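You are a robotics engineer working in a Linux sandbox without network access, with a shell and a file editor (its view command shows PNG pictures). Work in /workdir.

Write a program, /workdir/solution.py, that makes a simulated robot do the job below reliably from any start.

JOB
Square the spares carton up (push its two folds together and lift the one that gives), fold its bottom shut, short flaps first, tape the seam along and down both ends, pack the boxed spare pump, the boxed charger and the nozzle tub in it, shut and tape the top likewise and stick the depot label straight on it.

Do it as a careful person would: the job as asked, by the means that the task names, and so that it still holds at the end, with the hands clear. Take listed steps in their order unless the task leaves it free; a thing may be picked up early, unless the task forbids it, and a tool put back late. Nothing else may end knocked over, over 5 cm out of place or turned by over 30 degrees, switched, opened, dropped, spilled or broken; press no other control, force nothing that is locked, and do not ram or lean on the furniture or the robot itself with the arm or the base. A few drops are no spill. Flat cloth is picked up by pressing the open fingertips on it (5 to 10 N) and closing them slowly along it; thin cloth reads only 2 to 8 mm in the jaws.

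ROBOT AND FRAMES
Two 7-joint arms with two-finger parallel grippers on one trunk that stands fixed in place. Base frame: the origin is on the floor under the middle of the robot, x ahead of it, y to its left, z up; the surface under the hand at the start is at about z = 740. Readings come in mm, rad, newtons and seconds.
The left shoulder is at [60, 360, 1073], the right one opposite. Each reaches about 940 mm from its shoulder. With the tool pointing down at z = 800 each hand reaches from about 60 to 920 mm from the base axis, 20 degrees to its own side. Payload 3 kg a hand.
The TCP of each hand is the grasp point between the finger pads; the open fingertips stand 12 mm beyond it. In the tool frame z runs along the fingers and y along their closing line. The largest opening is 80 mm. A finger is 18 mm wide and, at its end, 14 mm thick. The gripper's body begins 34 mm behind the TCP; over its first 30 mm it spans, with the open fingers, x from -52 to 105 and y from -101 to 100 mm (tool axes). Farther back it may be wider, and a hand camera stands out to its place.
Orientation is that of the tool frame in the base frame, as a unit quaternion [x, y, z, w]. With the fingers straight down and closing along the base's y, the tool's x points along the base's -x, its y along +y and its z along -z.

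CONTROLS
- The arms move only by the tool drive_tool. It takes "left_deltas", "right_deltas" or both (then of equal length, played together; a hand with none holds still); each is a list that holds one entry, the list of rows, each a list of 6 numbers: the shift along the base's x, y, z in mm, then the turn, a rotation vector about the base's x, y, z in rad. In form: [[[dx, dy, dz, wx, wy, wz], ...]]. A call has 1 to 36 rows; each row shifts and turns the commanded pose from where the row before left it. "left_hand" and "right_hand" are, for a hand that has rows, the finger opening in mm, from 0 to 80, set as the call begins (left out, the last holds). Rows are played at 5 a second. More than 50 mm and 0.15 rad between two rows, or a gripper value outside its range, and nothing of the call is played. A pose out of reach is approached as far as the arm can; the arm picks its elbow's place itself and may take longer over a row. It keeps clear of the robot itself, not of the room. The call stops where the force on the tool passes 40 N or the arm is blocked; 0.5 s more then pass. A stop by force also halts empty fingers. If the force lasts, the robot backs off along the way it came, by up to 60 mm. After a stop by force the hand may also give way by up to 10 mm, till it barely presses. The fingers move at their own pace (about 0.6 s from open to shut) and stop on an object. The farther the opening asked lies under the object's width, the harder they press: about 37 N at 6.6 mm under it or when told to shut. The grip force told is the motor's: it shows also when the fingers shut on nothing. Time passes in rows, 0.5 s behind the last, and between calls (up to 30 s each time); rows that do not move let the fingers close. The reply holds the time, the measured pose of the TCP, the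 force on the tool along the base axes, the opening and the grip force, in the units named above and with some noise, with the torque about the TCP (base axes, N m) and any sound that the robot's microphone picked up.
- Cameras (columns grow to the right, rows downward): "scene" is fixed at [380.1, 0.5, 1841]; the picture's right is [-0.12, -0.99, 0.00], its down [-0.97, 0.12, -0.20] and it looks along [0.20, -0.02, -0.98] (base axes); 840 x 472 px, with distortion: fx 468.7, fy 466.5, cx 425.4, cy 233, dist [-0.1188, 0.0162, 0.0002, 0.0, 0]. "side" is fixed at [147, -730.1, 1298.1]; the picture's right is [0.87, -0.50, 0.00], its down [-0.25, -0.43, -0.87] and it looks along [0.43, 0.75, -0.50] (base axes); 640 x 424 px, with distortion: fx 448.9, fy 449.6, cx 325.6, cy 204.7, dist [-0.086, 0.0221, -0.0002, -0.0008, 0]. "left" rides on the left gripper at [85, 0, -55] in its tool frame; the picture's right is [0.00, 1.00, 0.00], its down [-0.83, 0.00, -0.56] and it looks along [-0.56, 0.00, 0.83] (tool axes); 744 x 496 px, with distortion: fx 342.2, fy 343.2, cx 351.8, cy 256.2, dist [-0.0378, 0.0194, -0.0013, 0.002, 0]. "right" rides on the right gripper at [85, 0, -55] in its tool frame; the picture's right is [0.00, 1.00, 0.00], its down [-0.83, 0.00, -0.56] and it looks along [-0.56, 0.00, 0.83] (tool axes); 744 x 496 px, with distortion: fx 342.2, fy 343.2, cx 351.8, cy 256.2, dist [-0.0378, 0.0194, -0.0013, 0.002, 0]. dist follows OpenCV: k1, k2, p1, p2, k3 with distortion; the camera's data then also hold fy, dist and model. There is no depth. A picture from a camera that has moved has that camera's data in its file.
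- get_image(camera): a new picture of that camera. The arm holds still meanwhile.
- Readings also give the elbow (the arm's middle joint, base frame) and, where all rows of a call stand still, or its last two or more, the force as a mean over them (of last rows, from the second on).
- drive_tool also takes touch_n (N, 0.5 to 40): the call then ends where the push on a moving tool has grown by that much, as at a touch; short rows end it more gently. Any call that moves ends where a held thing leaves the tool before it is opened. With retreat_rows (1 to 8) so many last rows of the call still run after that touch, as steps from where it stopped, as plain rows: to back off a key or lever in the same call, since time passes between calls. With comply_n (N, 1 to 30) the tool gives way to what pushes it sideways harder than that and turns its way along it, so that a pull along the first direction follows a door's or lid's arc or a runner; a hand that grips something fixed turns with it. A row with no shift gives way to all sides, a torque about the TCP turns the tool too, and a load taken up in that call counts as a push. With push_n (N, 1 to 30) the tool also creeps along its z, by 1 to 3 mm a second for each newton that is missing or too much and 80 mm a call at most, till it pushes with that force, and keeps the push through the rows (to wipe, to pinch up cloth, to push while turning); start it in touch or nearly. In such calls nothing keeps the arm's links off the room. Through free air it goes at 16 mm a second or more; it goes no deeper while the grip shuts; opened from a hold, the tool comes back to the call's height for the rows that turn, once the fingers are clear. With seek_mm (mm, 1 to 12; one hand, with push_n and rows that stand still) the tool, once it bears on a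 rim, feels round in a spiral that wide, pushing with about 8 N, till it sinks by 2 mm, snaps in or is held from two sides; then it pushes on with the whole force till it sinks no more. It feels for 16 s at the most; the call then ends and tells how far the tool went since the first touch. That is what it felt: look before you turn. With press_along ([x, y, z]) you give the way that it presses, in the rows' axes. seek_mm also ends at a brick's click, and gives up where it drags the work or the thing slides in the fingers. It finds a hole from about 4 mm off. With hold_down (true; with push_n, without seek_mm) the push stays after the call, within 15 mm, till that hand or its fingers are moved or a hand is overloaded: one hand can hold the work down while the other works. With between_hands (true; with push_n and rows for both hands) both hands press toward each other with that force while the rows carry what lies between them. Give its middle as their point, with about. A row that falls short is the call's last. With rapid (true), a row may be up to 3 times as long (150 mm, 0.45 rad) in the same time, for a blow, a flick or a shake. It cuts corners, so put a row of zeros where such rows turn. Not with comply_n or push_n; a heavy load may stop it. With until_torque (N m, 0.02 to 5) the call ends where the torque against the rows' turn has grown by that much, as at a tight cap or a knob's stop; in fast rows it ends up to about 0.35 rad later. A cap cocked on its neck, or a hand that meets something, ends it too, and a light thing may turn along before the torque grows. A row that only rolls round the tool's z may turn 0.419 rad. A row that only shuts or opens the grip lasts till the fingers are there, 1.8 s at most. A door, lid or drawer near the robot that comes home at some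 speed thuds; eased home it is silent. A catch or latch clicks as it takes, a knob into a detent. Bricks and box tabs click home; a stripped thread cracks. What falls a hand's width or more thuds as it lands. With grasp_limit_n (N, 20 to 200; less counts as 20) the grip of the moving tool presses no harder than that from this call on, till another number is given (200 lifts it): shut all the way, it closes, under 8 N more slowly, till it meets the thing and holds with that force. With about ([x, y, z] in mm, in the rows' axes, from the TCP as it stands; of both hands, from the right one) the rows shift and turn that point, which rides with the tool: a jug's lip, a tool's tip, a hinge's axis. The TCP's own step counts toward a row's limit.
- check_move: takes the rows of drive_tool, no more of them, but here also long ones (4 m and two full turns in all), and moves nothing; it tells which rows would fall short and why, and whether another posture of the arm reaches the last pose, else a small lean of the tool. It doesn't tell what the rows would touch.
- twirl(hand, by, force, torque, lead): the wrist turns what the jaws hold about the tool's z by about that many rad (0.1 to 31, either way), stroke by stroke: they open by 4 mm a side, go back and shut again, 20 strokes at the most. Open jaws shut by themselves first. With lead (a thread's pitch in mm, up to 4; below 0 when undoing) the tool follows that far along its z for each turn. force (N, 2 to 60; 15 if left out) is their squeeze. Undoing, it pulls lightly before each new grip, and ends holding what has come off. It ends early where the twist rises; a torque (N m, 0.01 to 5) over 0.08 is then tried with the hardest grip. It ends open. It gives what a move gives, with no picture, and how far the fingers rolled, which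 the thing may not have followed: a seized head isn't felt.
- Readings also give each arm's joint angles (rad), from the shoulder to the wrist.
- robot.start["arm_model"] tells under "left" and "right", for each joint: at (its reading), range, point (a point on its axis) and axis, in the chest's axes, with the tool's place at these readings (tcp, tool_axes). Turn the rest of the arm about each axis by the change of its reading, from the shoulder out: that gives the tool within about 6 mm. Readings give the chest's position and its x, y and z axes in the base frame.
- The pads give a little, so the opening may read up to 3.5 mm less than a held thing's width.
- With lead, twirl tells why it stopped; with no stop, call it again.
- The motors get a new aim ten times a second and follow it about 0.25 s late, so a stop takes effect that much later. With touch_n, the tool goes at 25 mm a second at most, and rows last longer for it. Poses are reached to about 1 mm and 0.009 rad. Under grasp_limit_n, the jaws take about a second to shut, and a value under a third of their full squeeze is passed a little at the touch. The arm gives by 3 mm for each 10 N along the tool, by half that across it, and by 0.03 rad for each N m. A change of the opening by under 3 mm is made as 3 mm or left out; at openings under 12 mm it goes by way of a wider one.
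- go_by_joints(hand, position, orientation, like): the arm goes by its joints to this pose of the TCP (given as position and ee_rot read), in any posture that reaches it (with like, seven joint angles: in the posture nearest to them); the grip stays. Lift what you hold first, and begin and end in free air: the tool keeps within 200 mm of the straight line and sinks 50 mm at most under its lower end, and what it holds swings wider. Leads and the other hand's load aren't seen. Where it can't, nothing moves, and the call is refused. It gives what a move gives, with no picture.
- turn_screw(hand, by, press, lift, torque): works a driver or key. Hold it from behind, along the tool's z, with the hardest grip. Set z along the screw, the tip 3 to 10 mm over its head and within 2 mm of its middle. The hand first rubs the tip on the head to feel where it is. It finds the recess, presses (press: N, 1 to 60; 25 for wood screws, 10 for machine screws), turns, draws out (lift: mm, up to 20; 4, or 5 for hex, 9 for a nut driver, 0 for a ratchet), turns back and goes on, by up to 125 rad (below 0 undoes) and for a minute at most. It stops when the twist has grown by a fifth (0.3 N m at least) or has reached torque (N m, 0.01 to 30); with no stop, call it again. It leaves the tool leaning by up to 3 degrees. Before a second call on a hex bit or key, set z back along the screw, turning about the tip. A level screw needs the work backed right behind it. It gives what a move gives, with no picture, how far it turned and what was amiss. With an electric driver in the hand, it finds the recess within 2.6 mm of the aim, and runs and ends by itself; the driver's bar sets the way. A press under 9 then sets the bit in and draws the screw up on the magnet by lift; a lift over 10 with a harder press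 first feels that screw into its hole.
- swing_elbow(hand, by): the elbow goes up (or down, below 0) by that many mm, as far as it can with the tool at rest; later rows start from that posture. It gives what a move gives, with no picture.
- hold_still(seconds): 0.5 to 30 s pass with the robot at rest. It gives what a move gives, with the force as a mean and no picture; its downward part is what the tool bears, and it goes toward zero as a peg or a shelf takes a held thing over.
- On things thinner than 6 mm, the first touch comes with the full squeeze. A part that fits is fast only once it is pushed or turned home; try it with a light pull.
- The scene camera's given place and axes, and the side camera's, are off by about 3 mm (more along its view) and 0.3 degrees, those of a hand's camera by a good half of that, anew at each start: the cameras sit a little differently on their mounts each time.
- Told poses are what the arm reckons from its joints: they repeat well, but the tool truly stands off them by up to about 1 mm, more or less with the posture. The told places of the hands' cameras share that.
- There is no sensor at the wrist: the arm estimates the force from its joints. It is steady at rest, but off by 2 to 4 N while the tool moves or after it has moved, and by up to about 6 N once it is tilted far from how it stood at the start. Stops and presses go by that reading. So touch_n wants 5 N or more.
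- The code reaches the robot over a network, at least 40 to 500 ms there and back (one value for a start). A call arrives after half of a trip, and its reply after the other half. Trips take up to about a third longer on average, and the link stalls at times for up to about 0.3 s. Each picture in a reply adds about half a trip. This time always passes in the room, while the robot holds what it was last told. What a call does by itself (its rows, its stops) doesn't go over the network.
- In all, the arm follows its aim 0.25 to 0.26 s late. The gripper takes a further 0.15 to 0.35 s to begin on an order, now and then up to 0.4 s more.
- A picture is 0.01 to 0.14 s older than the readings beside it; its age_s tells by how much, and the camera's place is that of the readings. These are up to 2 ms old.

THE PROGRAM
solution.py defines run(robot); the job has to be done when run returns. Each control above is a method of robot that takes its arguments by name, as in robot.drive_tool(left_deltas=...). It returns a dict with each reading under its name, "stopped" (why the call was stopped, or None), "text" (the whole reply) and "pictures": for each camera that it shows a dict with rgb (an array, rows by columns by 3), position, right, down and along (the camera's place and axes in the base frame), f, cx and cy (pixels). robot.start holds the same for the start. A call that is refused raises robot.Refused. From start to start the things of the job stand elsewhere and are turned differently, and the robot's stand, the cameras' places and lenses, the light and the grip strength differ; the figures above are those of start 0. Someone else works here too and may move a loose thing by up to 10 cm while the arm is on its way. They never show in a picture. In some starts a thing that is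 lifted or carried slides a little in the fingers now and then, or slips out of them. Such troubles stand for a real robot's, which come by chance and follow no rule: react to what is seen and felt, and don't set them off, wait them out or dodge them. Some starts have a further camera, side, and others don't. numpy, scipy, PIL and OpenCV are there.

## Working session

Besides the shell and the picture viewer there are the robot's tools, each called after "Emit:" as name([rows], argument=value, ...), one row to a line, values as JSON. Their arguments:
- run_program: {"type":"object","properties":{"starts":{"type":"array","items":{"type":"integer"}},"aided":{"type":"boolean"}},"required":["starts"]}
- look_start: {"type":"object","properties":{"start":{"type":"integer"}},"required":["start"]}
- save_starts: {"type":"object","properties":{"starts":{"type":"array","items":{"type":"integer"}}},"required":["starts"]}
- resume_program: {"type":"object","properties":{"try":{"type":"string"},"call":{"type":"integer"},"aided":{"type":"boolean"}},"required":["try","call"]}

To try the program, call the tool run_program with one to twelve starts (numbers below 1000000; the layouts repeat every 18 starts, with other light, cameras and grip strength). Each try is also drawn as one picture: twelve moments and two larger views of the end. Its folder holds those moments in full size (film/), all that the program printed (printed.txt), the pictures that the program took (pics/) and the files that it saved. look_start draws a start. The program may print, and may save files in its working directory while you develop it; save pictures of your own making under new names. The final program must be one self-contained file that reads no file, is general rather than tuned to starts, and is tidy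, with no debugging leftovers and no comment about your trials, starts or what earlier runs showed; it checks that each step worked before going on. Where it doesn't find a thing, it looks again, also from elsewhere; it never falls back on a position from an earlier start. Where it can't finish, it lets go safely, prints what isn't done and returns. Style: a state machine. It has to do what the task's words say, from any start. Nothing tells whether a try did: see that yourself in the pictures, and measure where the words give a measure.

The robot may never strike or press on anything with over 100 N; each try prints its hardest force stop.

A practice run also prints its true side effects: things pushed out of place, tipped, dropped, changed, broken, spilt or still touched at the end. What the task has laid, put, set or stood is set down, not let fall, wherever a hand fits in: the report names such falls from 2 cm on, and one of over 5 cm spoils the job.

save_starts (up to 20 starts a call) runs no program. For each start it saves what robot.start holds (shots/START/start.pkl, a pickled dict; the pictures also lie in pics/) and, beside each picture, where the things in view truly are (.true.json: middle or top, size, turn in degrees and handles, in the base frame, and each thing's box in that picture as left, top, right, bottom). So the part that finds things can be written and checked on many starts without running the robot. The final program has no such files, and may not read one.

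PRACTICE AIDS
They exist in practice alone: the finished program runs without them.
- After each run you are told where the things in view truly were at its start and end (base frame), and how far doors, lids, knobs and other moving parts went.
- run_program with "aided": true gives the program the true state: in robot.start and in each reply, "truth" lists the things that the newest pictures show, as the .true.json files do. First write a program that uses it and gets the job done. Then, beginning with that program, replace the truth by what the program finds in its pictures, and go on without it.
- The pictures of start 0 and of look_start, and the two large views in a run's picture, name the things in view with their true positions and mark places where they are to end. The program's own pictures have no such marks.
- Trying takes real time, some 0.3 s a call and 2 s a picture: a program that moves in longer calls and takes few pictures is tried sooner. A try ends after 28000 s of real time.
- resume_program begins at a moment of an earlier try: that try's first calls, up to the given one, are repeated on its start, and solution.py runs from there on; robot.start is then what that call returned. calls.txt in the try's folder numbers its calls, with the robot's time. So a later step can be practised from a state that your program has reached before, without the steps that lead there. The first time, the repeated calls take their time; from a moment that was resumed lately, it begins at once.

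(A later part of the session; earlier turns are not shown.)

Emit:
run_program(starts=[112,113,114,115,116,117,118,119,120,121,122,123], aided=false)

```text
start 112: the program ran to its end; ended at 859 s after 380 calls; force stops 1, the hardest at 40 N; side effects: none; picture: runs/081_start112/film.png
truly, at the start (base frame, mm): spares carton middle [504.0, -127.0, 742.0], turned -63.0 degrees; boxed spare pump middle [473.0, 118.0, 763.0], turned 123.0 degrees; spares carton inside top [464.0, -146.0, 828.0], turned -63.0 degrees; boxed charger middle [464.0, 275.0, 759.0], turned -158.0 degrees; nozzle tub middle [723.0, -49.0, 759.0], turned -28.0 degrees; depot label middle [653.0, 165.0, 815.0], turned -109.0 degrees; spares carton back wall middle [580.0, -279.0, 752.0], turned to 178.0 degrees (shut 90.0, open 0.0); spares carton back top flap middle [664.0, -237.0, 752.0], turned to 0.0 degrees (shut 90.0, open 0.0); spares carton right wall middle [596.0, -310.0, 745.0], turned to 2.0 degrees (shut 90.0, open 0.0); spares carton right top flap middle [676.0, -270.0, 745.0], turned to -0.0 degrees (shut 90.0, open 0.0); spares carton back bottom flap middle [496.0, -320.0, 752.0], turned to 0.0 degrees (shut 90.0, open 0.0); spares carton right bottom flap middle [515.0, -350.0, 745.0], turned to -0.0 degrees (shut 90.0, open 0.0); label feeder middle [677.0, 157.0, 777.0], turned -109.0 degrees; spares carton front top flap middle [588.0, -85.0, 742.0], turned to 0.0 degrees (shut 90.0, open 0.0); spares carton left wall middle [489.0, -95.0, 749.0], turned to 2.0 degrees (shut 90.0, open 0.0); spares carton left top flap middle [569.0, -55.0, 749.0], turned to 0.0 degrees (shut 90.0, open 0.0)
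truly, at the end (base frame, mm): spares carton middle [620.0, -153.0, 792.0], turned -68.0 degrees; boxed spare pump middle [588.0, -263.0, 770.0], turned -162.0 degrees; spares carton inside top [539.0, -185.0, 748.0], turned -68.0 degrees; boxed charger middle [518.0, -93.0, 766.0], turned -156.0 degrees; nozzle tub middle [552.0, -181.0, 762.0], turned 170.0 degrees; depot label middle [579.0, -168.0, 845.0], turned -158.0 degrees; spares carton right top flap middle [569.0, -259.0, 839.0], turned to 89.9 degrees (shut 90.0, open 0.0); spares carton left top flap middle [510.0, -112.0, 839.0], turned to 89.9 degrees (shut 90.0, open 0.0); spares carton right wall middle [585.0, -299.0, 792.0], turned to 89.8 degrees (shut 90.0, open 0.0); spares carton left wall middle [494.0, -72.0, 792.0], turned to 89.8 degrees (shut 90.0, open 0.0); red tape gun middle [614.0, -569.0, 769.0], turned -8.0 degrees; spares carton back top flap middle [499.0, -202.0, 843.0], turned to 90.2 degrees (shut 90.0, open 0.0); spares carton front top flap middle [580.0, -169.0, 843.0], turned to 90.2 degrees (shut 90.0, open 0.0); spares carton right bottom flap middle [569.0, -259.0, 745.0], turned to 89.7 degrees (shut 90.0, open 0.0); spares carton left bottom flap middle [510.0, -112.0, 745.0], turned to 89.7 degrees (shut 90.0, open 0.0); spares carton back wall middle [459.0, -218.0, 792.0], turned to 90.2 degrees (shut 90.0, open 0.0)
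truly, parts that move: spares carton back wall turns from 90 (shut) to 0 (open) degrees: 178 at the start, 50.2 to 178 on the way, 90.2 at the end; spares carton back top flap turns from 90 (shut) to 0 (open) degrees: 0 at the start, 0 to 90.3 on the way, 90.2 at the end; spares carton right wall turns from 90 (shut) to 0 (open) degrees: 2 at the start, 2 to 129.8 on the way, 89.8 at the end; spares carton right top flap turns from 90 (shut) to 0 (open) degrees: -0 at the start, -0 to 100.3 on the way, 89.9 at the end; spares carton back bottom flap turns from 90 (shut) to 0 (open) degrees: 0 at the start, -2.3 to 90.3 on the way, 90 at the end; spares carton right bottom flap turns from 90 (shut) to 0 (open) degrees: -0 at the start, -0 to 101.6 on the way, 89.7 at the end; spares carton front top flap turns from 90 (shut) to 0 (open) degrees: 0 at the start, -3 to 90.3 on the way, 90.2 at the end; spares carton left wall turns from 90 (shut) to 0 (open) degrees: 2 at the start, 2 to 129.8 on the way, 89.8 at the end
Trouble in PACK: stopped in row 4 (left hand): the force on the tool passed its limit at 40 N (the readings are from after the stop); the commanded pose is now the measured one

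start 113: the program ran to its end; ended at 1136 s after 459 calls; force stops 0; side effects: none; picture: runs/081_start113/film.png
truly, at the start (base frame, mm): spares carton middle [588.0, -165.0, 742.0], turned -84.0 degrees; boxed spare pump middle [594.0, 57.0, 763.0], turned 169.0 degrees; spares carton inside top [544.0, -170.0, 828.0], turned -84.0 degrees; boxed charger middle [563.0, 164.0, 759.0], turned -2.0 degrees; nozzle tub middle [813.0, -372.0, 759.0], turned -23.0 degrees; depot label middle [784.0, 44.0, 815.0], turned -68.0 degrees; spares carton back bottom flap middle [513.0, -344.0, 752.0], turned to 0.0 degrees (shut 90.0, open 0.0); spares carton right bottom flap middle [520.0, -378.0, 745.0], turned to -0.0 degrees (shut 90.0, open 0.0); spares carton back wall middle [606.0, -334.0, 752.0], turned to 178.0 degrees (shut 90.0, open 0.0); spares carton front bottom flap middle [495.0, -175.0, 742.0], turned to 0.0 degrees (shut 90.0, open 0.0); label feeder middle [808.0, 54.0, 777.0], turned -68.0 degrees; spares carton left bottom flap middle [495.0, -140.0, 749.0], turned to 0.0 degrees (shut 90.0, open 0.0); spares carton right wall middle [610.0, -369.0, 745.0], turned to 2.0 degrees (shut 90.0, open 0.0); spares carton left wall middle [584.0, -130.0, 749.0], turned to 2.0 degrees (shut 90.0, open 0.0); spares carton back top flap middle [699.0, -324.0, 752.0], turned to 0.0 degrees (shut 90.0, open 0.0); spares carton right top flap middle [699.0, -359.0, 745.0], turned to -0.0 degrees (shut 90.0, open 0.0)
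truly, at the end (base frame, mm): spares carton middle [637.0, -199.0, 792.0], turned -68.0 degrees; boxed spare pump middle [607.0, -310.0, 770.0], turned -161.0 degrees; spares carton inside top [557.0, -231.0, 748.0], turned -68.0 degrees; boxed charger middle [537.0, -139.0, 766.0], turned 26.0 degrees; nozzle tub middle [573.0, -224.0, 762.0], turned -120.0 degrees; depot label middle [595.0, -217.0, 845.0], turned -157.0 degrees; spares carton left top flap middle [528.0, -158.0, 839.0], turned to 89.9 degrees (shut 90.0, open 0.0); spares carton right top flap middle [586.0, -304.0, 839.0], turned to 89.9 degrees (shut 90.0, open 0.0); spares carton left wall middle [511.0, -118.0, 792.0], turned to 89.8 degrees (shut 90.0, open 0.0); spares carton right wall middle [602.0, -344.0, 792.0], turned to 89.8 degrees (shut 90.0, open 0.0); red tape gun middle [665.0, -615.0, 769.0], turned 29.0 degrees; spares carton back top flap middle [516.0, -247.0, 843.0], turned to 90.2 degrees (shut 90.0, open 0.0); spares carton front top flap middle [597.0, -215.0, 843.0], turned to 90.2 degrees (shut 90.0, open 0.0); spares carton left bottom flap middle [528.0, -158.0, 745.0], turned to 89.7 degrees (shut 90.0, open 0.0); spares carton right bottom flap middle [586.0, -304.0, 745.0], turned to 89.7 degrees (shut 90.0, open 0.0); spares carton back wall middle [476.0, -264.0, 792.0], turned to 90.2 degrees (shut 90.0, open 0.0)
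truly, parts that move: spares carton back bottom flap turns from 90 (shut) to 0 (open) degrees: 0 at the start, -2.5 to 90.3 on the way, 90 at the end; spares carton right bottom flap turns from 90 (shut) to 0 (open) degrees: -0 at the start, -0 to 101.4 on the way, 89.7 at the end; spares carton back wall turns from 90 (shut) to 0 (open) degrees: 178 at the start, 49.7 to 178 on the way, 90.2 at the end; spares carton front bottom flap turns from 90 (shut) to 0 (open) degrees: 0 at the start, 0 to 90.3 on the way, 90 at the end; spares carton left bottom flap turns from 90 (shut) to 0 (open) degrees: 0 at the start, 0 to 101.5 on the way, 89.7 at the end; spares carton right wall turns from 90 (shut) to 0 (open) degrees: 2 at the start, 2 to 130.3 on the way, 89.8 at the end; spares carton left wall turns from 90 (shut) to 0 (open) degrees: 2 at the start, 2 to 130.3 on the way, 89.8 at the end; spares carton back top flap turns from 90 (shut) to 0 (open) degrees: 0 at the start, 0 to 90.3 on the way, 90.2 at the end
Trouble in TAKE_GUN: the gun slipped out of the right hand
Trouble in RESTORE_GUN: the gun slipped out of the right hand
Trouble in CHECK_TAPE: no strip runs along the seam and down both ends yet

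start 114: the program ran to its end; ended at 949 s after 385 calls; force stops 0; side effects: none; picture: runs/081_start114/film.png
truly, at the start (base frame, mm): spares carton middle [682.0, -116.0, 742.0], turned -116.0 degrees; boxed spare pump middle [475.0, 37.0, 763.0], turned -11.0 degrees; spares carton inside top [641.0, -96.0, 828.0], turned -116.0 degrees; boxed charger middle [476.0, 232.0, 759.0], turned 160.0 degrees; nozzle tub middle [774.0, -387.0, 759.0], turned -60.0 degrees; depot label middle [625.0, 119.0, 815.0], turned -77.0 degrees; spares carton back wall middle [608.0, -269.0, 752.0], turned to 178.0 degrees (shut 90.0, open 0.0); spares carton back bottom flap middle [524.0, -228.0, 752.0], turned to 0.0 degrees (shut 90.0, open 0.0); spares carton right bottom flap middle [512.0, -262.0, 745.0], turned to -0.0 degrees (shut 90.0, open 0.0); label feeder middle [651.0, 125.0, 777.0], turned -77.0 degrees; spares carton back top flap middle [693.0, -309.0, 752.0], turned to 0.0 degrees (shut 90.0, open 0.0); spares carton front bottom flap middle [597.0, -75.0, 742.0], turned to 0.0 degrees (shut 90.0, open 0.0); spares carton left bottom flap middle [616.0, -45.0, 749.0], turned to 0.0 degrees (shut 90.0, open 0.0); spares carton left wall middle [697.0, -84.0, 749.0], turned to 2.0 degrees (shut 90.0, open 0.0); spares carton front top flap middle [766.0, -156.0, 742.0], turned to 0.0 degrees (shut 90.0, open 0.0); spares carton left top flap middle [778.0, -123.0, 749.0], turned to 0.0 degrees (shut 90.0, open 0.0)
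truly, at the end (base frame, mm): spares carton middle [603.0, -197.0, 792.0], turned -68.0 degrees; boxed spare pump middle [576.0, -308.0, 770.0], turned 23.0 degrees; spares carton inside top [523.0, -229.0, 748.0], turned -68.0 degrees; boxed charger middle [508.0, -139.0, 766.0], turned -154.0 degrees; nozzle tub middle [537.0, -225.0, 762.0], turned -37.0 degrees; depot label middle [564.0, -217.0, 845.0], turned -158.0 degrees; spares carton left top flap middle [493.0, -157.0, 839.0], turned to 89.9 degrees (shut 90.0, open 0.0); spares carton right top flap middle [552.0, -303.0, 839.0], turned to 89.9 degrees (shut 90.0, open 0.0); spares carton left wall middle [477.0, -116.0, 792.0], turned to 89.9 degrees (shut 90.0, open 0.0); spares carton right wall middle [568.0, -343.0, 792.0], turned to 89.9 degrees (shut 90.0, open 0.0); red tape gun middle [623.0, -608.0, 769.0], turned -11.0 degrees; spares carton back top flap middle [482.0, -246.0, 843.0], turned to 90.1 degrees (shut 90.0, open 0.0); spares carton front top flap middle [563.0, -213.0, 843.0], turned to 90.2 degrees (shut 90.0, open 0.0); spares carton left bottom flap middle [493.0, -157.0, 745.0], turned to 89.7 degrees (shut 90.0, open 0.0); spares carton right bottom flap middle [552.0, -303.0, 745.0], turned to 89.7 degrees (shut 90.0, open 0.0); spares carton back wall middle [442.0, -262.0, 792.0], turned to 90.1 degrees (shut 90.0, open 0.0)
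truly, parts that move: spares carton back wall turns from 90 (shut) to 0 (open) degrees: 178 at the start, 49.3 to 178 on the way, 90.1 at the end; spares carton back bottom flap turns from 90 (shut) to 0 (open) degrees: 0 at the start, -2.4 to 90.3 on the way, 90 at the end; spares carton right bottom flap turns from 90 (shut) to 0 (open) degrees: -0 at the start, -0 to 101.6 on the way, 89.7 at the end; spares carton back top flap turns from 90 (shut) to 0 (open) degrees: 0 at the start, -0.4 to 90.3 on the way, 90.1 at the end; spares carton front bottom flap turns from 90 (shut) to 0 (open) degrees: 0 at the start, 0 to 90.3 on the way, 90 at the end; spares carton left bottom flap turns from 90 (shut) to 0 (open) degrees: 0 at the start, 0 to 101.2 on the way, 89.7 at the end; spares carton left wall turns from 90 (shut) to 0 (open) degrees: 2 at the start, 2 to 130.7 on the way, 89.9 at the end; spares carton front top flap turns from 90 (shut) to 0 (open) degrees: 0 at the start, -2.4 to 90.3 on the way, 90.2 at the end
Trouble in PACK: the charger slipped out of the left hand

start 115: the program ran to its end; ended at 1016 s after 393 calls; force stops 0; side effects: none; picture: runs/081_start115/film.png
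truly, at the start (base frame, mm): spares carton middle [585.0, -116.0, 742.0], turned -102.0 degrees; boxed spare pump middle [533.0, 88.0, 763.0], turned 69.0 degrees; spares carton inside top [542.0, -106.0, 828.0], turned -102.0 degrees; boxed charger middle [553.0, 234.0, 759.0], turned 150.0 degrees; nozzle tub middle [822.0, -265.0, 759.0], turned 65.0 degrees; depot label middle [712.0, 200.0, 815.0], turned -108.0 degrees; spares carton back wall middle [549.0, -282.0, 752.0], turned to 178.0 degrees (shut 90.0, open 0.0); spares carton back bottom flap middle [458.0, -262.0, 752.0], turned to 0.0 degrees (shut 90.0, open 0.0); spares carton back top flap middle [641.0, -302.0, 752.0], turned to 0.0 degrees (shut 90.0, open 0.0); spares carton left wall middle [593.0, -81.0, 749.0], turned to 2.0 degrees (shut 90.0, open 0.0); spares carton front bottom flap middle [493.0, -96.0, 742.0], turned to 0.0 degrees (shut 90.0, open 0.0); spares carton front top flap middle [677.0, -135.0, 742.0], turned to 0.0 degrees (shut 90.0, open 0.0); spares carton right bottom flap middle [454.0, -297.0, 745.0], turned to -0.0 degrees (shut 90.0, open 0.0); spares carton left bottom flap middle [505.0, -62.0, 749.0], turned to 0.0 degrees (shut 90.0, open 0.0); spares carton left top flap middle [681.0, -100.0, 749.0], turned to 0.0 degrees (shut 90.0, open 0.0); label feeder middle [736.0, 192.0, 777.0], turned -108.0 degrees
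truly, at the end (base frame, mm): spares carton middle [636.0, -150.0, 792.0], turned -68.0 degrees; boxed spare pump middle [605.0, -261.0, 770.0], turned 20.0 degrees; spares carton inside top [556.0, -182.0, 748.0], turned -68.0 degrees; boxed charger middle [536.0, -92.0, 766.0], turned -155.0 degrees; nozzle tub middle [572.0, -176.0, 762.0], turned 107.0 degrees; depot label middle [598.0, -171.0, 845.0], turned -158.0 degrees; spares carton left top flap middle [526.0, -109.0, 839.0], turned to 89.9 degrees (shut 90.0, open 0.0); spares carton right top flap middle [585.0, -255.0, 839.0], turned to 89.9 degrees (shut 90.0, open 0.0); spares carton left wall middle [510.0, -69.0, 792.0], turned to 89.9 degrees (shut 90.0, open 0.0); spares carton right wall middle [601.0, -295.0, 792.0], turned to 89.9 degrees (shut 90.0, open 0.0); red tape gun middle [663.0, -546.0, 769.0], turned 17.0 degrees; spares carton front top flap middle [596.0, -166.0, 843.0], turned to 90.2 degrees (shut 90.0, open 0.0); spares carton back top flap middle [515.0, -198.0, 843.0], turned to 90.1 degrees (shut 90.0, open 0.0); spares carton left bottom flap middle [526.0, -109.0, 745.0], turned to 89.7 degrees (shut 90.0, open 0.0); spares carton right bottom flap middle [585.0, -255.0, 745.0], turned to 89.7 degrees (shut 90.0, open 0.0); spares carton back wall middle [475.0, -214.0, 792.0], turned to 90.1 degrees (shut 90.0, open 0.0)
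truly, parts that move: spares carton back wall turns from 90 (shut) to 0 (open) degrees: 178 at the start, 50.2 to 178 on the way, 90.1 at the end; spares carton back bottom flap turns from 90 (shut) to 0 (open) degrees: 0 at the start, -2.1 to 90.3 on the way, 90 at the end; spares carton back top flap turns from 90 (shut) to 0 (open) degrees: 0 at the start, 0 to 90.3 on the way, 90.1 at the end; spares carton left wall turns from 90 (shut) to 0 (open) degrees: 2 at the start, 2 to 129.8 on the way, 89.9 at the end; spares carton front bottom flap turns from 90 (shut) to 0 (open) degrees: 0 at the start, 0 to 90.3 on the way, 90 at the end; spares carton front top flap turns from 90 (shut) to 0 (open) degrees: 0 at the start, -3.9 to 90.3 on the way, 90.2 at the end; spares carton right bottom flap turns from 90 (shut) to 0 (open) degrees: -0 at the start, -0 to 98.6 on the way, 89.7 at the end; spares carton left bottom flap turns from 90 (shut) to 0 (open) degrees: 0 at the start, 0 to 102.5 on the way, 89.7 at the end

start 116: the program ran to its end; ended at 812 s after 347 calls; force stops 0; side effects: none; picture: runs/081_start116/film.png
truly, at the start (base frame, mm): spares carton middle [576.0, -133.0, 742.0], turned -76.0 degrees; boxed spare pump middle [502.0, 95.0, 763.0], turned 134.0 degrees; spares carton inside top [533.0, -144.0, 828.0], turned -76.0 degrees; boxed charger middle [686.0, 117.0, 759.0], turned 119.0 degrees; nozzle tub middle [784.0, -77.0, 759.0], turned -27.0 degrees; depot label middle [828.0, 88.0, 815.0], turned -90.0 degrees; spares carton back bottom flap middle [527.0, -321.0, 752.0], turned to 0.0 degrees (shut 90.0, open 0.0); spares carton right bottom flap middle [540.0, -354.0, 745.0], turned to -0.0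 degrees (shut 90.0, open 0.0); spares carton back wall middle [618.0, -298.0, 752.0], turned to 178.0 degrees (shut 90.0, open 0.0); spares carton right wall middle [627.0, -332.0, 745.0], turned to 2.0 degrees (shut 90.0, open 0.0); label feeder middle [854.0, 88.0, 777.0], turned -90.0 degrees; spares carton right top flap middle [714.0, -310.0, 745.0], turned to -0.0 degrees (shut 90.0, open 0.0); spares carton back top flap middle [709.0, -275.0, 752.0], turned to 0.0 degrees (shut 90.0, open 0.0); red tape gun middle [670.0, -560.0, 769.0], turned 5.0 degrees; spares carton left top flap middle [654.0, -77.0, 749.0], turned to 0.0 degrees (shut 90.0, open 0.0); spares carton front bottom flap middle [485.0, -157.0, 742.0], turned to 0.0 degrees (shut 90.0, open 0.0)
truly, at the end (base frame, mm): spares carton middle [637.0, -165.0, 792.0], turned -68.0 degrees; boxed spare pump middle [606.0, -275.0, 770.0], turned -162.0 degrees; spares carton inside top [556.0, -197.0, 748.0], turned -68.0 degrees; boxed charger middle [541.0, -103.0, 766.0], turned -155.0 degrees; nozzle tub middle [574.0, -193.0, 762.0], turned -145.0 degrees; depot label middle [598.0, -185.0, 845.0], turned -158.0 degrees; spares carton left top flap middle [527.0, -124.0, 839.0], turned to 90.0 degrees (shut 90.0, open 0.0); spares carton right top flap middle [585.0, -271.0, 839.0], turned to 90.0 degrees (shut 90.0, open 0.0); spares carton left wall middle [511.0, -84.0, 792.0], turned to 89.7 degrees (shut 90.0, open 0.0); spares carton right wall middle [601.0, -311.0, 792.0], turned to 89.7 degrees (shut 90.0, open 0.0); red tape gun middle [672.0, -559.0, 769.0], turned 5.0 degrees; spares carton front top flap middle [597.0, -181.0, 843.0], turned to 90.2 degrees (shut 90.0, open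 0.0); spares carton back top flap middle [516.0, -214.0, 843.0], turned to 90.2 degrees (shut 90.0, open 0.0); spares carton left bottom flap middle [527.0, -124.0, 745.0], turned to 89.7 degrees (shut 90.0, open 0.0); spares carton right bottom flap middle [585.0, -271.0, 745.0], turned to 89.7 degrees (shut 90.0, open 0.0); spares carton back wall middle [476.0, -230.0, 792.0], turned to 90.3 degrees (shut 90.0, open 0.0)
truly, parts that move: spares carton back bottom flap turns from 90 (shut) to 0 (open) degrees: 0 at the start, -2.4 to 90.3 on the way, 90 at the end; spares carton right bottom flap turns from 90 (shut) to 0 (open) degrees: -0 at the start, -0 to 101 on the way, 89.7 at the end; spares carton back wall turns from 90 (shut) to 0 (open) degrees: 178 at the start, 49.4 to 178 on the way, 90.3 at the end; spares carton right wall turns from 90 (shut) to 0 (open) degrees: 2 at the start, 2 to 130.6 on the way, 89.7 at the end; spares carton right top flap turns from 90 (shut) to 0 (open) degrees: -0 at the start, -0 to 101 on the way, 90 at the end; spares carton back top flap turns from 90 (shut) to 0 (open) degrees: 0 at the start, -0.2 to 90.3 on the way, 90.2 at the end; spares carton left top flap turns from 90 (shut) to 0 (open) degrees: 0 at the start, 0 to 100.8 on the way, 90 at the end; spares carton front bottom flap turns from 90 (shut) to 0 (open) degrees: 0 at the start, 0 to 90.3 on the way, 90 at the end

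start 117: the program ran to its end; ended at 1180 s after 534 calls; force stops 0; side effects: none; picture: runs/081_start117/film.png
truly, at the start (base frame, mm): spares carton middle [580.0, -140.0, 742.0], turned -94.0 degrees; boxed spare pump middle [470.0, 117.0, 763.0], turned 96.0 degrees; spares carton inside top [535.0, -137.0, 828.0], turned -94.0 degrees; boxed charger middle [584.0, 188.0, 759.0], turned 28.0 degrees; nozzle tub middle [836.0, -208.0, 759.0], turned 76.0 degrees; depot label middle [704.0, 157.0, 815.0], turned -112.0 degrees; spares carton back bottom flap middle [474.0, -303.0, 752.0], turned to 0.0 degrees (shut 90.0, open 0.0); spares carton back wall middle [568.0, -310.0, 752.0], turned to 178.0 degrees (shut 90.0, open 0.0); spares carton right bottom flap middle [476.0, -339.0, 745.0], turned to -0.0 degrees (shut 90.0, open 0.0); spares carton right wall middle [565.0, -345.0, 745.0], turned to 2.0 degrees (shut 90.0, open 0.0); spares carton back top flap middle [661.0, -317.0, 752.0], turned to 0.0 degrees (shut 90.0, open 0.0); spares carton front bottom flap middle [486.0, -134.0, 742.0], turned to 0.0 degrees (shut 90.0, open 0.0); spares carton right top flap middle [655.0, -351.0, 745.0], turned to -0.0 degrees (shut 90.0, open 0.0); spares carton left bottom flap middle [493.0, -99.0, 749.0], turned to 0.0 degrees (shut 90.0, open 0.0); spares carton left wall middle [582.0, -105.0, 749.0], turned to 2.0 degrees (shut 90.0, open 0.0); label feeder middle [729.0, 148.0, 777.0], turned -112.0 degrees
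truly, at the end (base frame, mm): spares carton middle [615.0, -150.0, 792.0], turned -68.0 degrees; boxed spare pump middle [587.0, -263.0, 770.0], turned -158.0 degrees; spares carton inside top [534.0, -182.0, 748.0], turned -68.0 degrees; boxed charger middle [511.0, -91.0, 766.0], turned -155.0 degrees; nozzle tub middle [553.0, -177.0, 762.0], turned 98.0 degrees; depot label middle [575.0, -168.0, 845.0], turned -158.0 degrees; spares carton left top flap middle [505.0, -110.0, 839.0], turned to 90.0 degrees (shut 90.0, open 0.0); spares carton right top flap middle [563.0, -256.0, 839.0], turned to 90.0 degrees (shut 90.0, open 0.0); spares carton left wall middle [489.0, -70.0, 792.0], turned to 89.5 degrees (shut 90.0, open 0.0); spares carton right wall middle [580.0, -296.0, 792.0], turned to 89.5 degrees (shut 90.0, open 0.0); red tape gun middle [664.0, -562.0, 769.0], turned 5.0 degrees; spares carton front top flap middle [575.0, -166.0, 843.0], turned to 90.2 degrees (shut 90.0, open 0.0); spares carton back top flap middle [494.0, -200.0, 843.0], turned to 90.2 degrees (shut 90.0, open 0.0); spares carton left bottom flap middle [505.0, -110.0, 745.0], turned to 89.7 degrees (shut 90.0, open 0.0); spares carton right bottom flap middle [563.0, -256.0, 745.0], turned to 89.7 degrees (shut 90.0, open 0.0); spares carton back wall middle [454.0, -216.0, 792.0], turned to 90.5 degrees (shut 90.0, open 0.0)
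truly, parts that move: spares carton back bottom flap turns from 90 (shut) to 0 (open) degrees: 0 at the start, -2.3 to 90.3 on the way, 90 at the end; spares carton back wall turns from 90 (shut) to 0 (open) degrees: 178 at the start, 51.5 to 178 on the way, 90.5 at the end; spares carton right bottom flap turns from 90 (shut) to 0 (open) degrees: -0 at the start, -0 to 100 on the way, 89.7 at the end; spares carton right wall turns from 90 (shut) to 0 (open) degrees: 2 at the start, 2 to 128.5 on the way, 89.5 at the end; spares carton back top flap turns from 90 (shut) to 0 (open) degrees: 0 at the start, 0 to 90.3 on the way, 90.2 at the end; spares carton front bottom flap turns from 90 (shut) to 0 (open) degrees: 0 at the start, 0 to 90.3 on the way, 90 at the end; spares carton right top flap turns from 90 (shut) to 0 (open) degrees: -0 at the start, -0 to 98.8 on the way, 90 at the end; spares carton left bottom flap turns from 90 (shut) to 0 (open) degrees: 0 at the start, 0 to 102.1 on the way, 89.7 at the end
Trouble in TAKE_GUN: the gun slipped out of the right hand
Trouble in CHECK_TAPE: no strip runs along the seam and down both ends yet
Trouble in PACK: the fingers missed the pump
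Trouble in TAKE_GUN: the gun slipped out of the right hand
Trouble in CHECK_TAPE: no strip runs along the seam and down both ends yet

start 118: the program ran to its end; ended at 949 s after 398 calls; force stops 0; side effects: none; picture: runs/081_start118/film.png
truly, at the start (base frame, mm): spares carton middle [673.0, -68.0, 742.0], turned -89.0 degrees; boxed spare pump middle [656.0, 326.0, 763.0], turned -80.0 degrees; spares carton inside top [629.0, -69.0, 828.0], turned -89.0 degrees; boxed charger middle [548.0, 338.0, 759.0], turned 9.0 degrees; nozzle tub middle [837.0, -241.0, 759.0], turned -174.0 degrees; depot label middle [659.0, 138.0, 815.0], turned -85.0 degrees; spares carton back wall middle [677.0, -238.0, 752.0], turned to 178.0 degrees (shut 90.0, open 0.0); spares carton back bottom flap middle [583.0, -240.0, 752.0], turned to 0.0 degrees (shut 90.0, open 0.0); spares carton right wall middle [677.0, -273.0, 745.0], turned to 2.0 degrees (shut 90.0, open 0.0); spares carton right bottom flap middle [588.0, -275.0, 745.0], turned to -0.0 degrees (shut 90.0, open 0.0); spares carton back top flap middle [771.0, -236.0, 752.0], turned to 0.0 degrees (shut 90.0, open 0.0); spares carton right top flap middle [767.0, -271.0, 745.0], turned to -0.0 degrees (shut 90.0, open 0.0); label feeder middle [685.0, 140.0, 777.0], turned -85.0 degrees; spares carton front bottom flap middle [579.0, -70.0, 742.0], turned to 0.0 degrees (shut 90.0, open 0.0); spares carton left wall middle [672.0, -33.0, 749.0], turned to 2.0 degrees (shut 90.0, open 0.0); spares carton left bottom flap middle [582.0, -35.0, 749.0], turned to 0.0 degrees (shut 90.0, open 0.0)
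truly, at the end (base frame, mm): spares carton middle [640.0, -136.0, 792.0], turned -69.0 degrees; boxed spare pump middle [587.0, -241.0, 770.0], turned 4.0 degrees; spares carton inside top [559.0, -168.0, 748.0], turned -69.0 degrees; boxed charger middle [541.0, -78.0, 766.0], turned 26.0 degrees; nozzle tub middle [576.0, -163.0, 762.0], turned -117.0 degrees; depot label middle [602.0, -156.0, 845.0], turned -159.0 degrees; spares carton left top flap middle [530.0, -95.0, 839.0], turned to 89.9 degrees (shut 90.0, open 0.0); spares carton right top flap middle [588.0, -241.0, 839.0], turned to 89.9 degrees (shut 90.0, open 0.0); spares carton left wall middle [514.0, -55.0, 792.0], turned to 89.8 degrees (shut 90.0, open 0.0); spares carton right wall middle [604.0, -282.0, 792.0], turned to 89.8 degrees (shut 90.0, open 0.0); red tape gun middle [642.0, -541.0, 769.0], turned 29.0 degrees; spares carton front top flap middle [600.0, -152.0, 843.0], turned to 90.2 degrees (shut 90.0, open 0.0); spares carton back top flap middle [519.0, -184.0, 843.0], turned to 90.2 degrees (shut 90.0, open 0.0); spares carton left bottom flap middle [530.0, -95.0, 745.0], turned to 89.7 degrees (shut 90.0, open 0.0); spares carton right bottom flap middle [588.0, -241.0, 745.0], turned to 89.7 degrees (shut 90.0, open 0.0); label feeder middle [685.0, 140.0, 777.0], turned -85.0 degrees
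truly, parts that move: spares carton back wall turns from 90 (shut) to 0 (open) degrees: 178 at the start, 50 to 178 on the way, 90.2 at the end; spares carton back bottom flap turns from 90 (shut) to 0 (open) degrees: 0 at the start, -2.1 to 90.3 on the way, 90 at the end; spares carton right wall turns from 90 (shut) to 0 (open) degrees: 2 at the start, 2 to 130 on the way, 89.8 at the end; spares carton right bottom flap turns from 90 (shut) to 0 (open) degrees: -0 at the start, -0 to 99.8 on the way, 89.7 at the end; spares carton back top flap turns from 90 (shut) to 0 (open) degrees: 0 at the start, 0 to 90.3 on the way, 90.2 at the end; spares carton right top flap turns from 90 (shut) to 0 (open) degrees: -0 at the start, -0 to 99.7 on the way, 89.9 at the end; spares carton front bottom flap turns from 90 (shut) to 0 (open) degrees: 0 at the start, 0 to 90.3 on the way, 90 at the end; spares carton left wall turns from 90 (shut) to 0 (open) degrees: 2 at the start, 2 to 130 on the way, 89.8 at the end
Trouble in PACK: stopped in row 5 (left hand): the force on the tool changed by as much as was asked; the commanded pose now lies on the row's line, as far along as the tool got

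start 119: the program ran to its end; ended at 935 s after 416 calls; force stops 0; side effects: none; picture: runs/081_start119/film.png
truly, at the start (base frame, mm): spares carton middle [589.0, -133.0, 742.0], turned -76.0 degrees; boxed spare pump middle [528.0, 69.0, 763.0], turned -168.0 degrees; spares carton inside top [546.0, -143.0, 828.0], turned -76.0 degrees; boxed charger middle [530.0, 209.0, 759.0], turned -66.0 degrees; nozzle tub middle [822.0, -215.0, 759.0], turned 66.0 degrees; depot label middle [799.0, 106.0, 815.0], turned -65.0 degrees; spares carton back bottom flap middle [538.0, -320.0, 752.0], turned to 0.0 degrees (shut 90.0, open 0.0); spares carton back wall middle [629.0, -298.0, 752.0], turned to 178.0 degrees (shut 90.0, open 0.0); spares carton right bottom flap middle [550.0, -353.0, 745.0], turned to -0.0 degrees (shut 90.0, open 0.0); spares carton back top flap middle [720.0, -276.0, 752.0], turned to 0.0 degrees (shut 90.0, open 0.0); label feeder middle [823.0, 117.0, 777.0], turned -65.0 degrees; spares carton front bottom flap middle [498.0, -155.0, 742.0], turned to 0.0 degrees (shut 90.0, open 0.0); spares carton left bottom flap middle [493.0, -120.0, 749.0], turned to 0.0 degrees (shut 90.0, open 0.0); spares carton left wall middle [581.0, -99.0, 749.0], turned to 2.0 degrees (shut 90.0, open 0.0); red tape gun middle [693.0, -507.0, 769.0], turned 13.0 degrees; spares carton front top flap middle [680.0, -111.0, 742.0], turned to 0.0 degrees (shut 90.0, open 0.0)
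truly, at the end (base frame, mm): spares carton middle [637.0, -152.0, 792.0], turned -68.0 degrees; boxed spare pump middle [606.0, -261.0, 770.0], turned -163.0 degrees; spares carton inside top [557.0, -184.0, 748.0], turned -68.0 degrees; boxed charger middle [537.0, -93.0, 766.0], turned 26.0 degrees; nozzle tub middle [572.0, -178.0, 762.0], turned 128.0 degrees; depot label middle [601.0, -174.0, 845.0], turned -158.0 degrees; spares carton left top flap middle [527.0, -112.0, 839.0], turned to 89.9 degrees (shut 90.0, open 0.0); spares carton right top flap middle [586.0, -257.0, 839.0], turned to 89.9 degrees (shut 90.0, open 0.0); spares carton left wall middle [510.0, -72.0, 792.0], turned to 89.8 degrees (shut 90.0, open 0.0); red tape gun middle [696.0, -503.0, 769.0], turned 14.0 degrees; spares carton right wall middle [602.0, -297.0, 792.0], turned to 89.8 degrees (shut 90.0, open 0.0); spares carton front top flap middle [597.0, -168.0, 843.0], turned to 90.2 degrees (shut 90.0, open 0.0); spares carton back top flap middle [516.0, -201.0, 843.0], turned to 90.2 degrees (shut 90.0, open 0.0); spares carton left bottom flap middle [527.0, -112.0, 745.0], turned to 89.7 degrees (shut 90.0, open 0.0); spares carton right bottom flap middle [586.0, -257.0, 745.0], turned to 89.7 degrees (shut 90.0, open 0.0); spares carton back wall middle [476.0, -217.0, 792.0], turned to 90.2 degrees (shut 90.0, open 0.0)
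truly, parts that move: spares carton back bottom flap turns from 90 (shut) to 0 (open) degrees: 0 at the start, -2.5 to 90.3 on the way, 90 at the end; spares carton back wall turns from 90 (shut) to 0 (open) degrees: 178 at the start, 50.7 to 178 on the way, 90.2 at the end; spares carton right bottom flap turns from 90 (shut) to 0 (open) degrees: -0 at the start, -0 to 100.8 on the way, 89.7 at the end; spares carton back top flap turns from 90 (shut) to 0 (open) degrees: 0 at the start, -0.3 to 90.3 on the way, 90.2 at the end; spares carton front bottom flap turns from 90 (shut) to 0 (open) degrees: 0 at the start, 0 to 90.3 on the way, 90 at the end; spares carton left bottom flap turns from 90 (shut) to 0 (open) degrees: 0 at the start, 0 to 100.5 on the way, 89.7 at the end; spares carton left wall turns from 90 (shut) to 0 (open) degrees: 2 at the start, 2 to 129.3 on the way, 89.8 at the end; spares carton front top flap turns from 90 (shut) to 0 (open) degrees: 0 at the start, -3.8 to 90.3 on the way, 90.2 at the end
Trouble in ARRANGE: the flat carton did not follow the fingers

start 120: the program ran to its end; ended at 924 s after 369 calls; force stops 0; side effects: none; picture: runs/081_start120/film.png
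truly, at the start (base frame, mm): spares carton middle [664.0, -154.0, 742.0], turned -92.0 degrees; boxed spare pump middle [531.0, 89.0, 763.0], turned -53.0 degrees; spares carton inside top [619.0, -152.0, 828.0], turned -92.0 degrees; boxed charger middle [663.0, 155.0, 759.0], turned 98.0 degrees; nozzle tub middle [847.0, -250.0, 759.0], turned 65.0 degrees; depot label middle [772.0, 83.0, 815.0], turned -95.0 degrees; spares carton back bottom flap middle [564.0, -320.0, 752.0], turned to 0.0 degrees (shut 90.0, open 0.0); spares carton right bottom flap middle [567.0, -356.0, 745.0], turned to -0.0 degrees (shut 90.0, open 0.0); spares carton front bottom flap middle [570.0, -151.0, 742.0], turned to 0.0 degrees (shut 90.0, open 0.0); spares carton back wall middle [658.0, -324.0, 752.0], turned to 178.0 degrees (shut 90.0, open 0.0); spares carton left bottom flap middle [575.0, -116.0, 749.0], turned to 0.0 degrees (shut 90.0, open 0.0); spares carton right wall middle [657.0, -359.0, 745.0], turned to 2.0 degrees (shut 90.0, open 0.0); spares carton left wall middle [665.0, -119.0, 749.0], turned to 2.0 degrees (shut 90.0, open 0.0); spares carton back top flap middle [752.0, -327.0, 752.0], turned to 0.0 degrees (shut 90.0, open 0.0); spares carton right top flap middle [747.0, -362.0, 745.0], turned to -0.0 degrees (shut 90.0, open 0.0); spares carton front top flap middle [758.0, -157.0, 742.0], turned to 0.0 degrees (shut 90.0, open 0.0)
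truly, at the end (base frame, mm): spares carton middle [638.0, -154.0, 792.0], turned -68.0 degrees; boxed spare pump middle [606.0, -262.0, 770.0], turned 16.0 degrees; spares carton inside top [557.0, -186.0, 748.0], turned -68.0 degrees; boxed charger middle [549.0, -98.0, 766.0], turned -158.0 degrees; nozzle tub middle [575.0, -181.0, 762.0], turned -53.0 degrees; depot label middle [597.0, -171.0, 845.0], turned -158.0 degrees; spares carton right top flap middle [587.0, -259.0, 839.0], turned to 90.0 degrees (shut 90.0, open 0.0); spares carton left top flap middle [528.0, -113.0, 839.0], turned to 90.0 degrees (shut 90.0, open 0.0); spares carton right wall middle [603.0, -300.0, 792.0], turned to 89.9 degrees (shut 90.0, open 0.0); spares carton left wall middle [512.0, -73.0, 792.0], turned to 89.9 degrees (shut 90.0, open 0.0); red tape gun middle [718.0, -519.0, 769.0], turned 5.0 degrees; spares carton back top flap middle [517.0, -203.0, 843.0], turned to 90.2 degrees (shut 90.0, open 0.0); spares carton front top flap middle [598.0, -170.0, 843.0], turned to 90.2 degrees (shut 90.0, open 0.0); spares carton right bottom flap middle [587.0, -260.0, 745.0], turned to 89.7 degrees (shut 90.0, open 0.0); spares carton left bottom flap middle [528.0, -113.0, 745.0], turned to 89.7 degrees (shut 90.0, open 0.0); spares carton back wall middle [477.0, -219.0, 792.0], turned to 90.1 degrees (shut 90.0, open 0.0)
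truly, parts that move: spares carton back bottom flap turns from 90 (shut) to 0 (open) degrees: 0 at the start, -2.7 to 90.3 on the way, 90 at the end; spares carton right bottom flap turns from 90 (shut) to 0 (open) degrees: -0 at the start, -0 to 101 on the way, 89.7 at the end; spares carton front bottom flap turns from 90 (shut) to 0 (open) degrees: 0 at the start, 0 to 90.3 on the way, 90 at the end; spares carton back wall turns from 90 (shut) to 0 (open) degrees: 178 at the start, 51 to 178 on the way, 90.1 at the end; spares carton left bottom flap turns from 90 (shut) to 0 (open) degrees: 0 at the start, 0 to 100.2 on the way, 89.7 at the end; spares carton right wall turns from 90 (shut) to 0 (open) degrees: 2 at the start, 2 to 129 on the way, 89.9 at the end; spares carton left wall turns from 90 (shut) to 0 (open) degrees: 2 at the start, 2 to 129 on the way, 89.9 at the end; spares carton back top flap turns from 90 (shut) to 0 (open) degrees: 0 at the start, 0 to 90.3 on the way, 90.2 at the end

start 121: the program ran to its end; ended at 1167 s after 518 calls; force stops 0; side effects: none; picture: runs/081_start121/film.png
truly, at the start (base frame, mm): spares carton middle [603.0, -125.0, 742.0], turned -55.0 degrees; boxed spare pump middle [465.0, 84.0, 763.0], turned -88.0 degrees; spares carton inside top [566.0, -151.0, 828.0], turned -55.0 degrees; boxed charger middle [709.0, 176.0, 759.0], turned 41.0 degrees; nozzle tub middle [808.0, -62.0, 759.0], turned 94.0 degrees; depot label middle [818.0, 116.0, 815.0], turned -80.0 degrees; spares carton left bottom flap middle [509.0, -148.0, 749.0], turned to 0.0 degrees (shut 90.0, open 0.0); spares carton front bottom flap middle [526.0, -179.0, 742.0], turned to 0.0 degrees (shut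 90.0, open 0.0); spares carton back bottom flap middle [623.0, -318.0, 752.0], turned to 0.0 degrees (shut 90.0, open 0.0); spares carton left wall middle [583.0, -97.0, 749.0], turned to 2.0 degrees (shut 90.0, open 0.0); spares carton right bottom flap middle [646.0, -345.0, 745.0], turned to -0.0 degrees (shut 90.0, open 0.0); spares carton back wall middle [700.0, -265.0, 752.0], turned to 178.0 degrees (shut 90.0, open 0.0); spares carton left top flap middle [657.0, -45.0, 749.0], turned to 0.0 degrees (shut 90.0, open 0.0); label feeder middle [843.0, 121.0, 777.0], turned -80.0 degrees; spares carton front top flap middle [680.0, -72.0, 742.0], turned to 0.0 degrees (shut 90.0, open 0.0)
truly, at the end (base frame, mm): spares carton middle [637.0, -139.0, 792.0], turned -68.0 degrees; boxed spare pump middle [607.0, -248.0, 770.0], turned 18.0 degrees; spares carton inside top [556.0, -171.0, 748.0], turned -68.0 degrees; boxed charger middle [519.0, -104.0, 766.0], turned -129.0 degrees; nozzle tub middle [574.0, -162.0, 762.0], turned -4.0 degrees; depot label middle [598.0, -153.0, 845.0], turned -158.0 degrees; spares carton left top flap middle [528.0, -98.0, 839.0], turned to 89.9 degrees (shut 90.0, open 0.0); spares carton right top flap middle [585.0, -245.0, 839.0], turned to 89.9 degrees (shut 90.0, open 0.0); spares carton left wall middle [512.0, -58.0, 792.0], turned to 89.4 degrees (shut 90.0, open 0.0); spares carton right wall middle [601.0, -285.0, 792.0], turned to 89.4 degrees (shut 90.0, open 0.0); red tape gun middle [682.0, -513.0, 769.0], turned 14.0 degrees; spares carton front top flap middle [597.0, -155.0, 843.0], turned to 90.2 degrees (shut 90.0, open 0.0); spares carton back top flap middle [516.0, -188.0, 843.0], turned to 90.2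 degrees (shut 90.0, open 0.0); spares carton left bottom flap middle [528.0, -98.0, 745.0], turned to 89.7 degrees (shut 90.0, open 0.0); spares carton right bottom flap middle [585.0, -245.0, 745.0], turned to 89.7 degrees (shut 90.0, open 0.0); spares carton back wall middle [476.0, -204.0, 792.0], turned to 90.6 degrees (shut 90.0, open 0.0)
truly, parts that move: spares carton left bottom flap turns from 90 (shut) to 0 (open) degrees: 0 at the start, 0 to 101 on the way, 89.7 at the end; spares carton front bottom flap turns from 90 (shut) to 0 (open) degrees: 0 at the start, 0 to 90.3 on the way, 90 at the end; spares carton back bottom flap turns from 90 (shut) to 0 (open) degrees: 0 at the start, -2.6 to 90.3 on the way, 90 at the end; spares carton left wall turns from 90 (shut) to 0 (open) degrees: 2 at the start, 2 to 132.6 on the way, 89.4 at the end; spares carton right bottom flap turns from 90 (shut) to 0 (open) degrees: -0 at the start, -0.1 to 99.3 on the way, 89.7 at the end; spares carton back wall turns from 90 (shut) to 0 (open) degrees: 178 at the start, 47.4 to 178 on the way, 90.6 at the end; spares carton left top flap turns from 90 (shut) to 0 (open) degrees: 0 at the start, 0 to 100.3 on the way, 89.9 at the end; spares carton front top flap turns from 90 (shut) to 0 (open) degrees: 0 at the start, -4.4 to 90.3 on the way, 90.2 at the end
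Trouble in ARRANGE: the flat carton did not follow the fingers
Trouble in TAPE: the gun has slid in the fingers
Trouble in RETURN_GUN: the gun slipped out of the right hand
Trouble in CHECK_TAPE: no strip runs along the seam and down both ends yet
Trouble in RETURN_GUN: the gun slipped out of the right hand

start 122: the program ran to its end; ended at 895 s after 402 calls; force stops 0; side effects: none; picture: runs/081_start122/film.png
truly, at the start (base frame, mm): spares carton middle [560.0, -165.0, 742.0], turned -90.0 degrees; boxed spare pump middle [515.0, 214.0, 763.0], turned 6.0 degrees; spares carton inside top [515.0, -165.0, 828.0], turned -90.0 degrees; boxed charger middle [455.0, 34.0, 759.0], turned 98.0 degrees; nozzle tub middle [796.0, -187.0, 759.0], turned -113.0 degrees; depot label middle [690.0, 85.0, 815.0], turned -90.0 degrees; spares carton back wall middle [560.0, -335.0, 752.0], turned to 178.0 degrees (shut 90.0, open 0.0); spares carton right wall middle [560.0, -370.0, 745.0], turned to 2.0 degrees (shut 90.0, open 0.0); spares carton back top flap middle [654.0, -335.0, 752.0], turned to 0.0 degrees (shut 90.0, open 0.0); spares carton back bottom flap middle [466.0, -335.0, 752.0], turned to 0.0 degrees (shut 90.0, open 0.0); spares carton right top flap middle [650.0, -370.0, 745.0], turned to -0.0 degrees (shut 90.0, open 0.0); label feeder middle [716.0, 85.0, 777.0], turned -90.0 degrees; spares carton right bottom flap middle [470.0, -370.0, 745.0], turned to -0.0 degrees (shut 90.0, open 0.0); spares carton front top flap middle [654.0, -165.0, 742.0], turned to 0.0 degrees (shut 90.0, open 0.0); spares carton left wall middle [560.0, -130.0, 749.0], turned to 2.0 degrees (shut 90.0, open 0.0); spares carton front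 bottom flap middle [466.0, -165.0, 742.0], turned to 0.0 degrees (shut 90.0, open 0.0)
truly, at the end (base frame, mm): spares carton middle [617.0, -150.0, 792.0], turned -68.0 degrees; boxed spare pump middle [589.0, -263.0, 770.0], turned 22.0 degrees; spares carton inside top [537.0, -182.0, 748.0], turned -68.0 degrees; boxed charger middle [521.0, -93.0, 766.0], turned -154.0 degrees; nozzle tub middle [553.0, -180.0, 762.0], turned -91.0 degrees; depot label middle [577.0, -172.0, 845.0], turned -158.0 degrees; spares carton left top flap middle [508.0, -109.0, 839.0], turned to 89.9 degrees (shut 90.0, open 0.0); spares carton left wall middle [491.0, -69.0, 792.0], turned to 89.8 degrees (shut 90.0, open 0.0); spares carton right top flap middle [567.0, -255.0, 839.0], turned to 89.9 degrees (shut 90.0, open 0.0); spares carton right wall middle [583.0, -295.0, 792.0], turned to 89.8 degrees (shut 90.0, open 0.0); red tape gun middle [593.0, -606.0, 769.0], turned 10.0 degrees; spares carton back top flap middle [497.0, -199.0, 843.0], turned to 90.1 degrees (shut 90.0, open 0.0); spares carton front top flap middle [577.0, -166.0, 843.0], turned to 90.2 degrees (shut 90.0, open 0.0); spares carton left bottom flap middle [508.0, -109.0, 745.0], turned to 89.7 degrees (shut 90.0, open 0.0); spares carton right bottom flap middle [567.0, -255.0, 745.0], turned to 89.7 degrees (shut 90.0, open 0.0); spares carton back wall middle [457.0, -215.0, 792.0], turned to 90.2 degrees (shut 90.0, open 0.0)
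truly, parts that move: spares carton back wall turns from 90 (shut) to 0 (open) degrees: 178 at the start, 50.4 to 178 on the way, 90.2 at the end; spares carton right wall turns from 90 (shut) to 0 (open) degrees: 2 at the start, 2 to 129.6 on the way, 89.8 at the end; spares carton back top flap turns from 90 (shut) to 0 (open) degrees: 0 at the start, 0 to 90.3 on the way, 90.1 at the end; spares carton back bottom flap turns from 90 (shut) to 0 (open) degrees: 0 at the start, -2.2 to 90.3 on the way, 90 at the end; spares carton right top flap turns from 90 (shut) to 0 (open) degrees: -0 at the start, -0 to 100.6 on the way, 89.9 at the end; spares carton right bottom flap turns from 90 (shut) to 0 (open) degrees: -0 at the start, -0 to 99.4 on the way, 89.7 at the end; spares carton front top flap turns from 90 (shut) to 0 (open) degrees: 0 at the start, -3.1 to 90.3 on the way, 90.2 at the end; spares carton left wall turns from 90 (shut) to 0 (open) degrees: 2 at the start, 2 to 129.6 on the way, 89.8 at the end

start 123: the program ran to its end; ended at 923 s after 408 calls; force stops 0; side effects: none; picture: runs/081_start123/film.png
truly, at the start (base frame, mm): spares carton middle [617.0, -126.0, 742.0], turned -68.0 degrees; boxed spare pump middle [564.0, 96.0, 763.0], turned 160.0 degrees; spares carton inside top [575.0, -143.0, 828.0], turned -68.0 degrees; boxed charger middle [722.0, 159.0, 759.0], turned 67.0 degrees; nozzle tub middle [864.0, 17.0, 759.0], turned -11.0 degrees; depot label middle [823.0, 128.0, 815.0], turned -81.0 degrees; spares carton back bottom flap middle [595.0, -318.0, 752.0], turned to 0.0 degrees (shut 90.0, open 0.0); spares carton front bottom flap middle [530.0, -161.0, 742.0], turned to 0.0 degrees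 (shut 90.0, open 0.0); spares carton right bottom flap middle [612.0, -349.0, 745.0], turned to -0.0 degrees (shut 90.0, open 0.0); spares carton left bottom flap middle [520.0, -127.0, 749.0], turned to 0.0 degrees (shut 90.0, open 0.0); spares carton back wall middle [682.0, -283.0, 752.0], turned to 178.0 degrees (shut 90.0, open 0.0); spares carton right wall middle [695.0, -315.0, 745.0], turned to 2.0 degrees (shut 90.0, open 0.0); spares carton left wall middle [603.0, -93.0, 749.0], turned to 2.0 degrees (shut 90.0, open 0.0); label feeder middle [849.0, 132.0, 777.0], turned -81.0 degrees; spares carton back top flap middle [768.0, -247.0, 752.0], turned to 0.0 degrees (shut 90.0, open 0.0); spares carton right top flap middle [778.0, -281.0, 745.0], turned to -0.0 degrees (shut 90.0, open 0.0)
truly, at the end (base frame, mm): spares carton middle [682.0, -120.0, 792.0], turned -68.0 degrees; boxed spare pump middle [655.0, -231.0, 770.0], turned -159.0 degrees; spares carton inside top [602.0, -153.0, 748.0], turned -68.0 degrees; boxed charger middle [577.0, -66.0, 766.0], turned 27.0 degrees; nozzle tub middle [621.0, -150.0, 762.0], turned 71.0 degrees; depot label middle [646.0, -145.0, 845.0], turned -158.0 degrees; spares carton left top flap middle [572.0, -81.0, 839.0], turned to 89.9 degrees (shut 90.0, open 0.0); spares carton left wall middle [556.0, -41.0, 792.0], turned to 89.8 degrees (shut 90.0, open 0.0); spares carton right top flap middle [632.0, -226.0, 839.0], turned to 89.9 degrees (shut 90.0, open 0.0); spares carton right wall middle [648.0, -266.0, 792.0], turned to 89.8 degrees (shut 90.0, open 0.0); red tape gun middle [702.0, -520.0, 769.0], turned 34.0 degrees; spares carton front top flap middle [643.0, -137.0, 843.0], turned to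 90.2 degrees (shut 90.0, open 0.0); spares carton back top flap middle [562.0, -170.0, 843.0], turned to 90.2 degrees (shut 90.0, open 0.0); spares carton left bottom flap middle [572.0, -81.0, 745.0], turned to 89.7 degrees (shut 90.0, open 0.0); spares carton right bottom flap middle [632.0, -226.0, 745.0], turned to 89.7 degrees (shut 90.0, open 0.0); spares carton back wall middle [522.0, -187.0, 792.0], turned to 90.2 degrees (shut 90.0, open 0.0)
truly, parts that move: spares carton back bottom flap turns from 90 (shut) to 0 (open) degrees: 0 at the start, -2.6 to 90.3 on the way, 90 at the end; spares carton front bottom flap turns from 90 (shut) to 0 (open) degrees: 0 at the start, 0 to 90.3 on the way, 90 at the end; spares carton right bottom flap turns from 90 (shut) to 0 (open) degrees: -0 at the start, -0 to 99.8 on the way, 89.7 at the end; spares carton left bottom flap turns from 90 (shut) to 0 (open) degrees: 0 at the start, 0 to 100.5 on the way, 89.7 at the end; spares carton back wall turns from 90 (shut) to 0 (open) degrees: 178 at the start, 49.7 to 178 on the way, 90.2 at the end; spares carton right wall turns from 90 (shut) to 0 (open) degrees: 2 at the start, 2 to 130.3 on the way, 89.8 at the end; spares carton left wall turns from 90 (shut) to 0 (open) degrees: 2 at the start, 2 to 130.3 on the way, 89.8 at the end; spares carton back top flap turns from 90 (shut) to 0 (open) degrees: 0 at the start, -0.2 to 90.3 on the way, 90.2 at the end
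Trouble in ARRANGE: the flat carton did not follow the fingers
```

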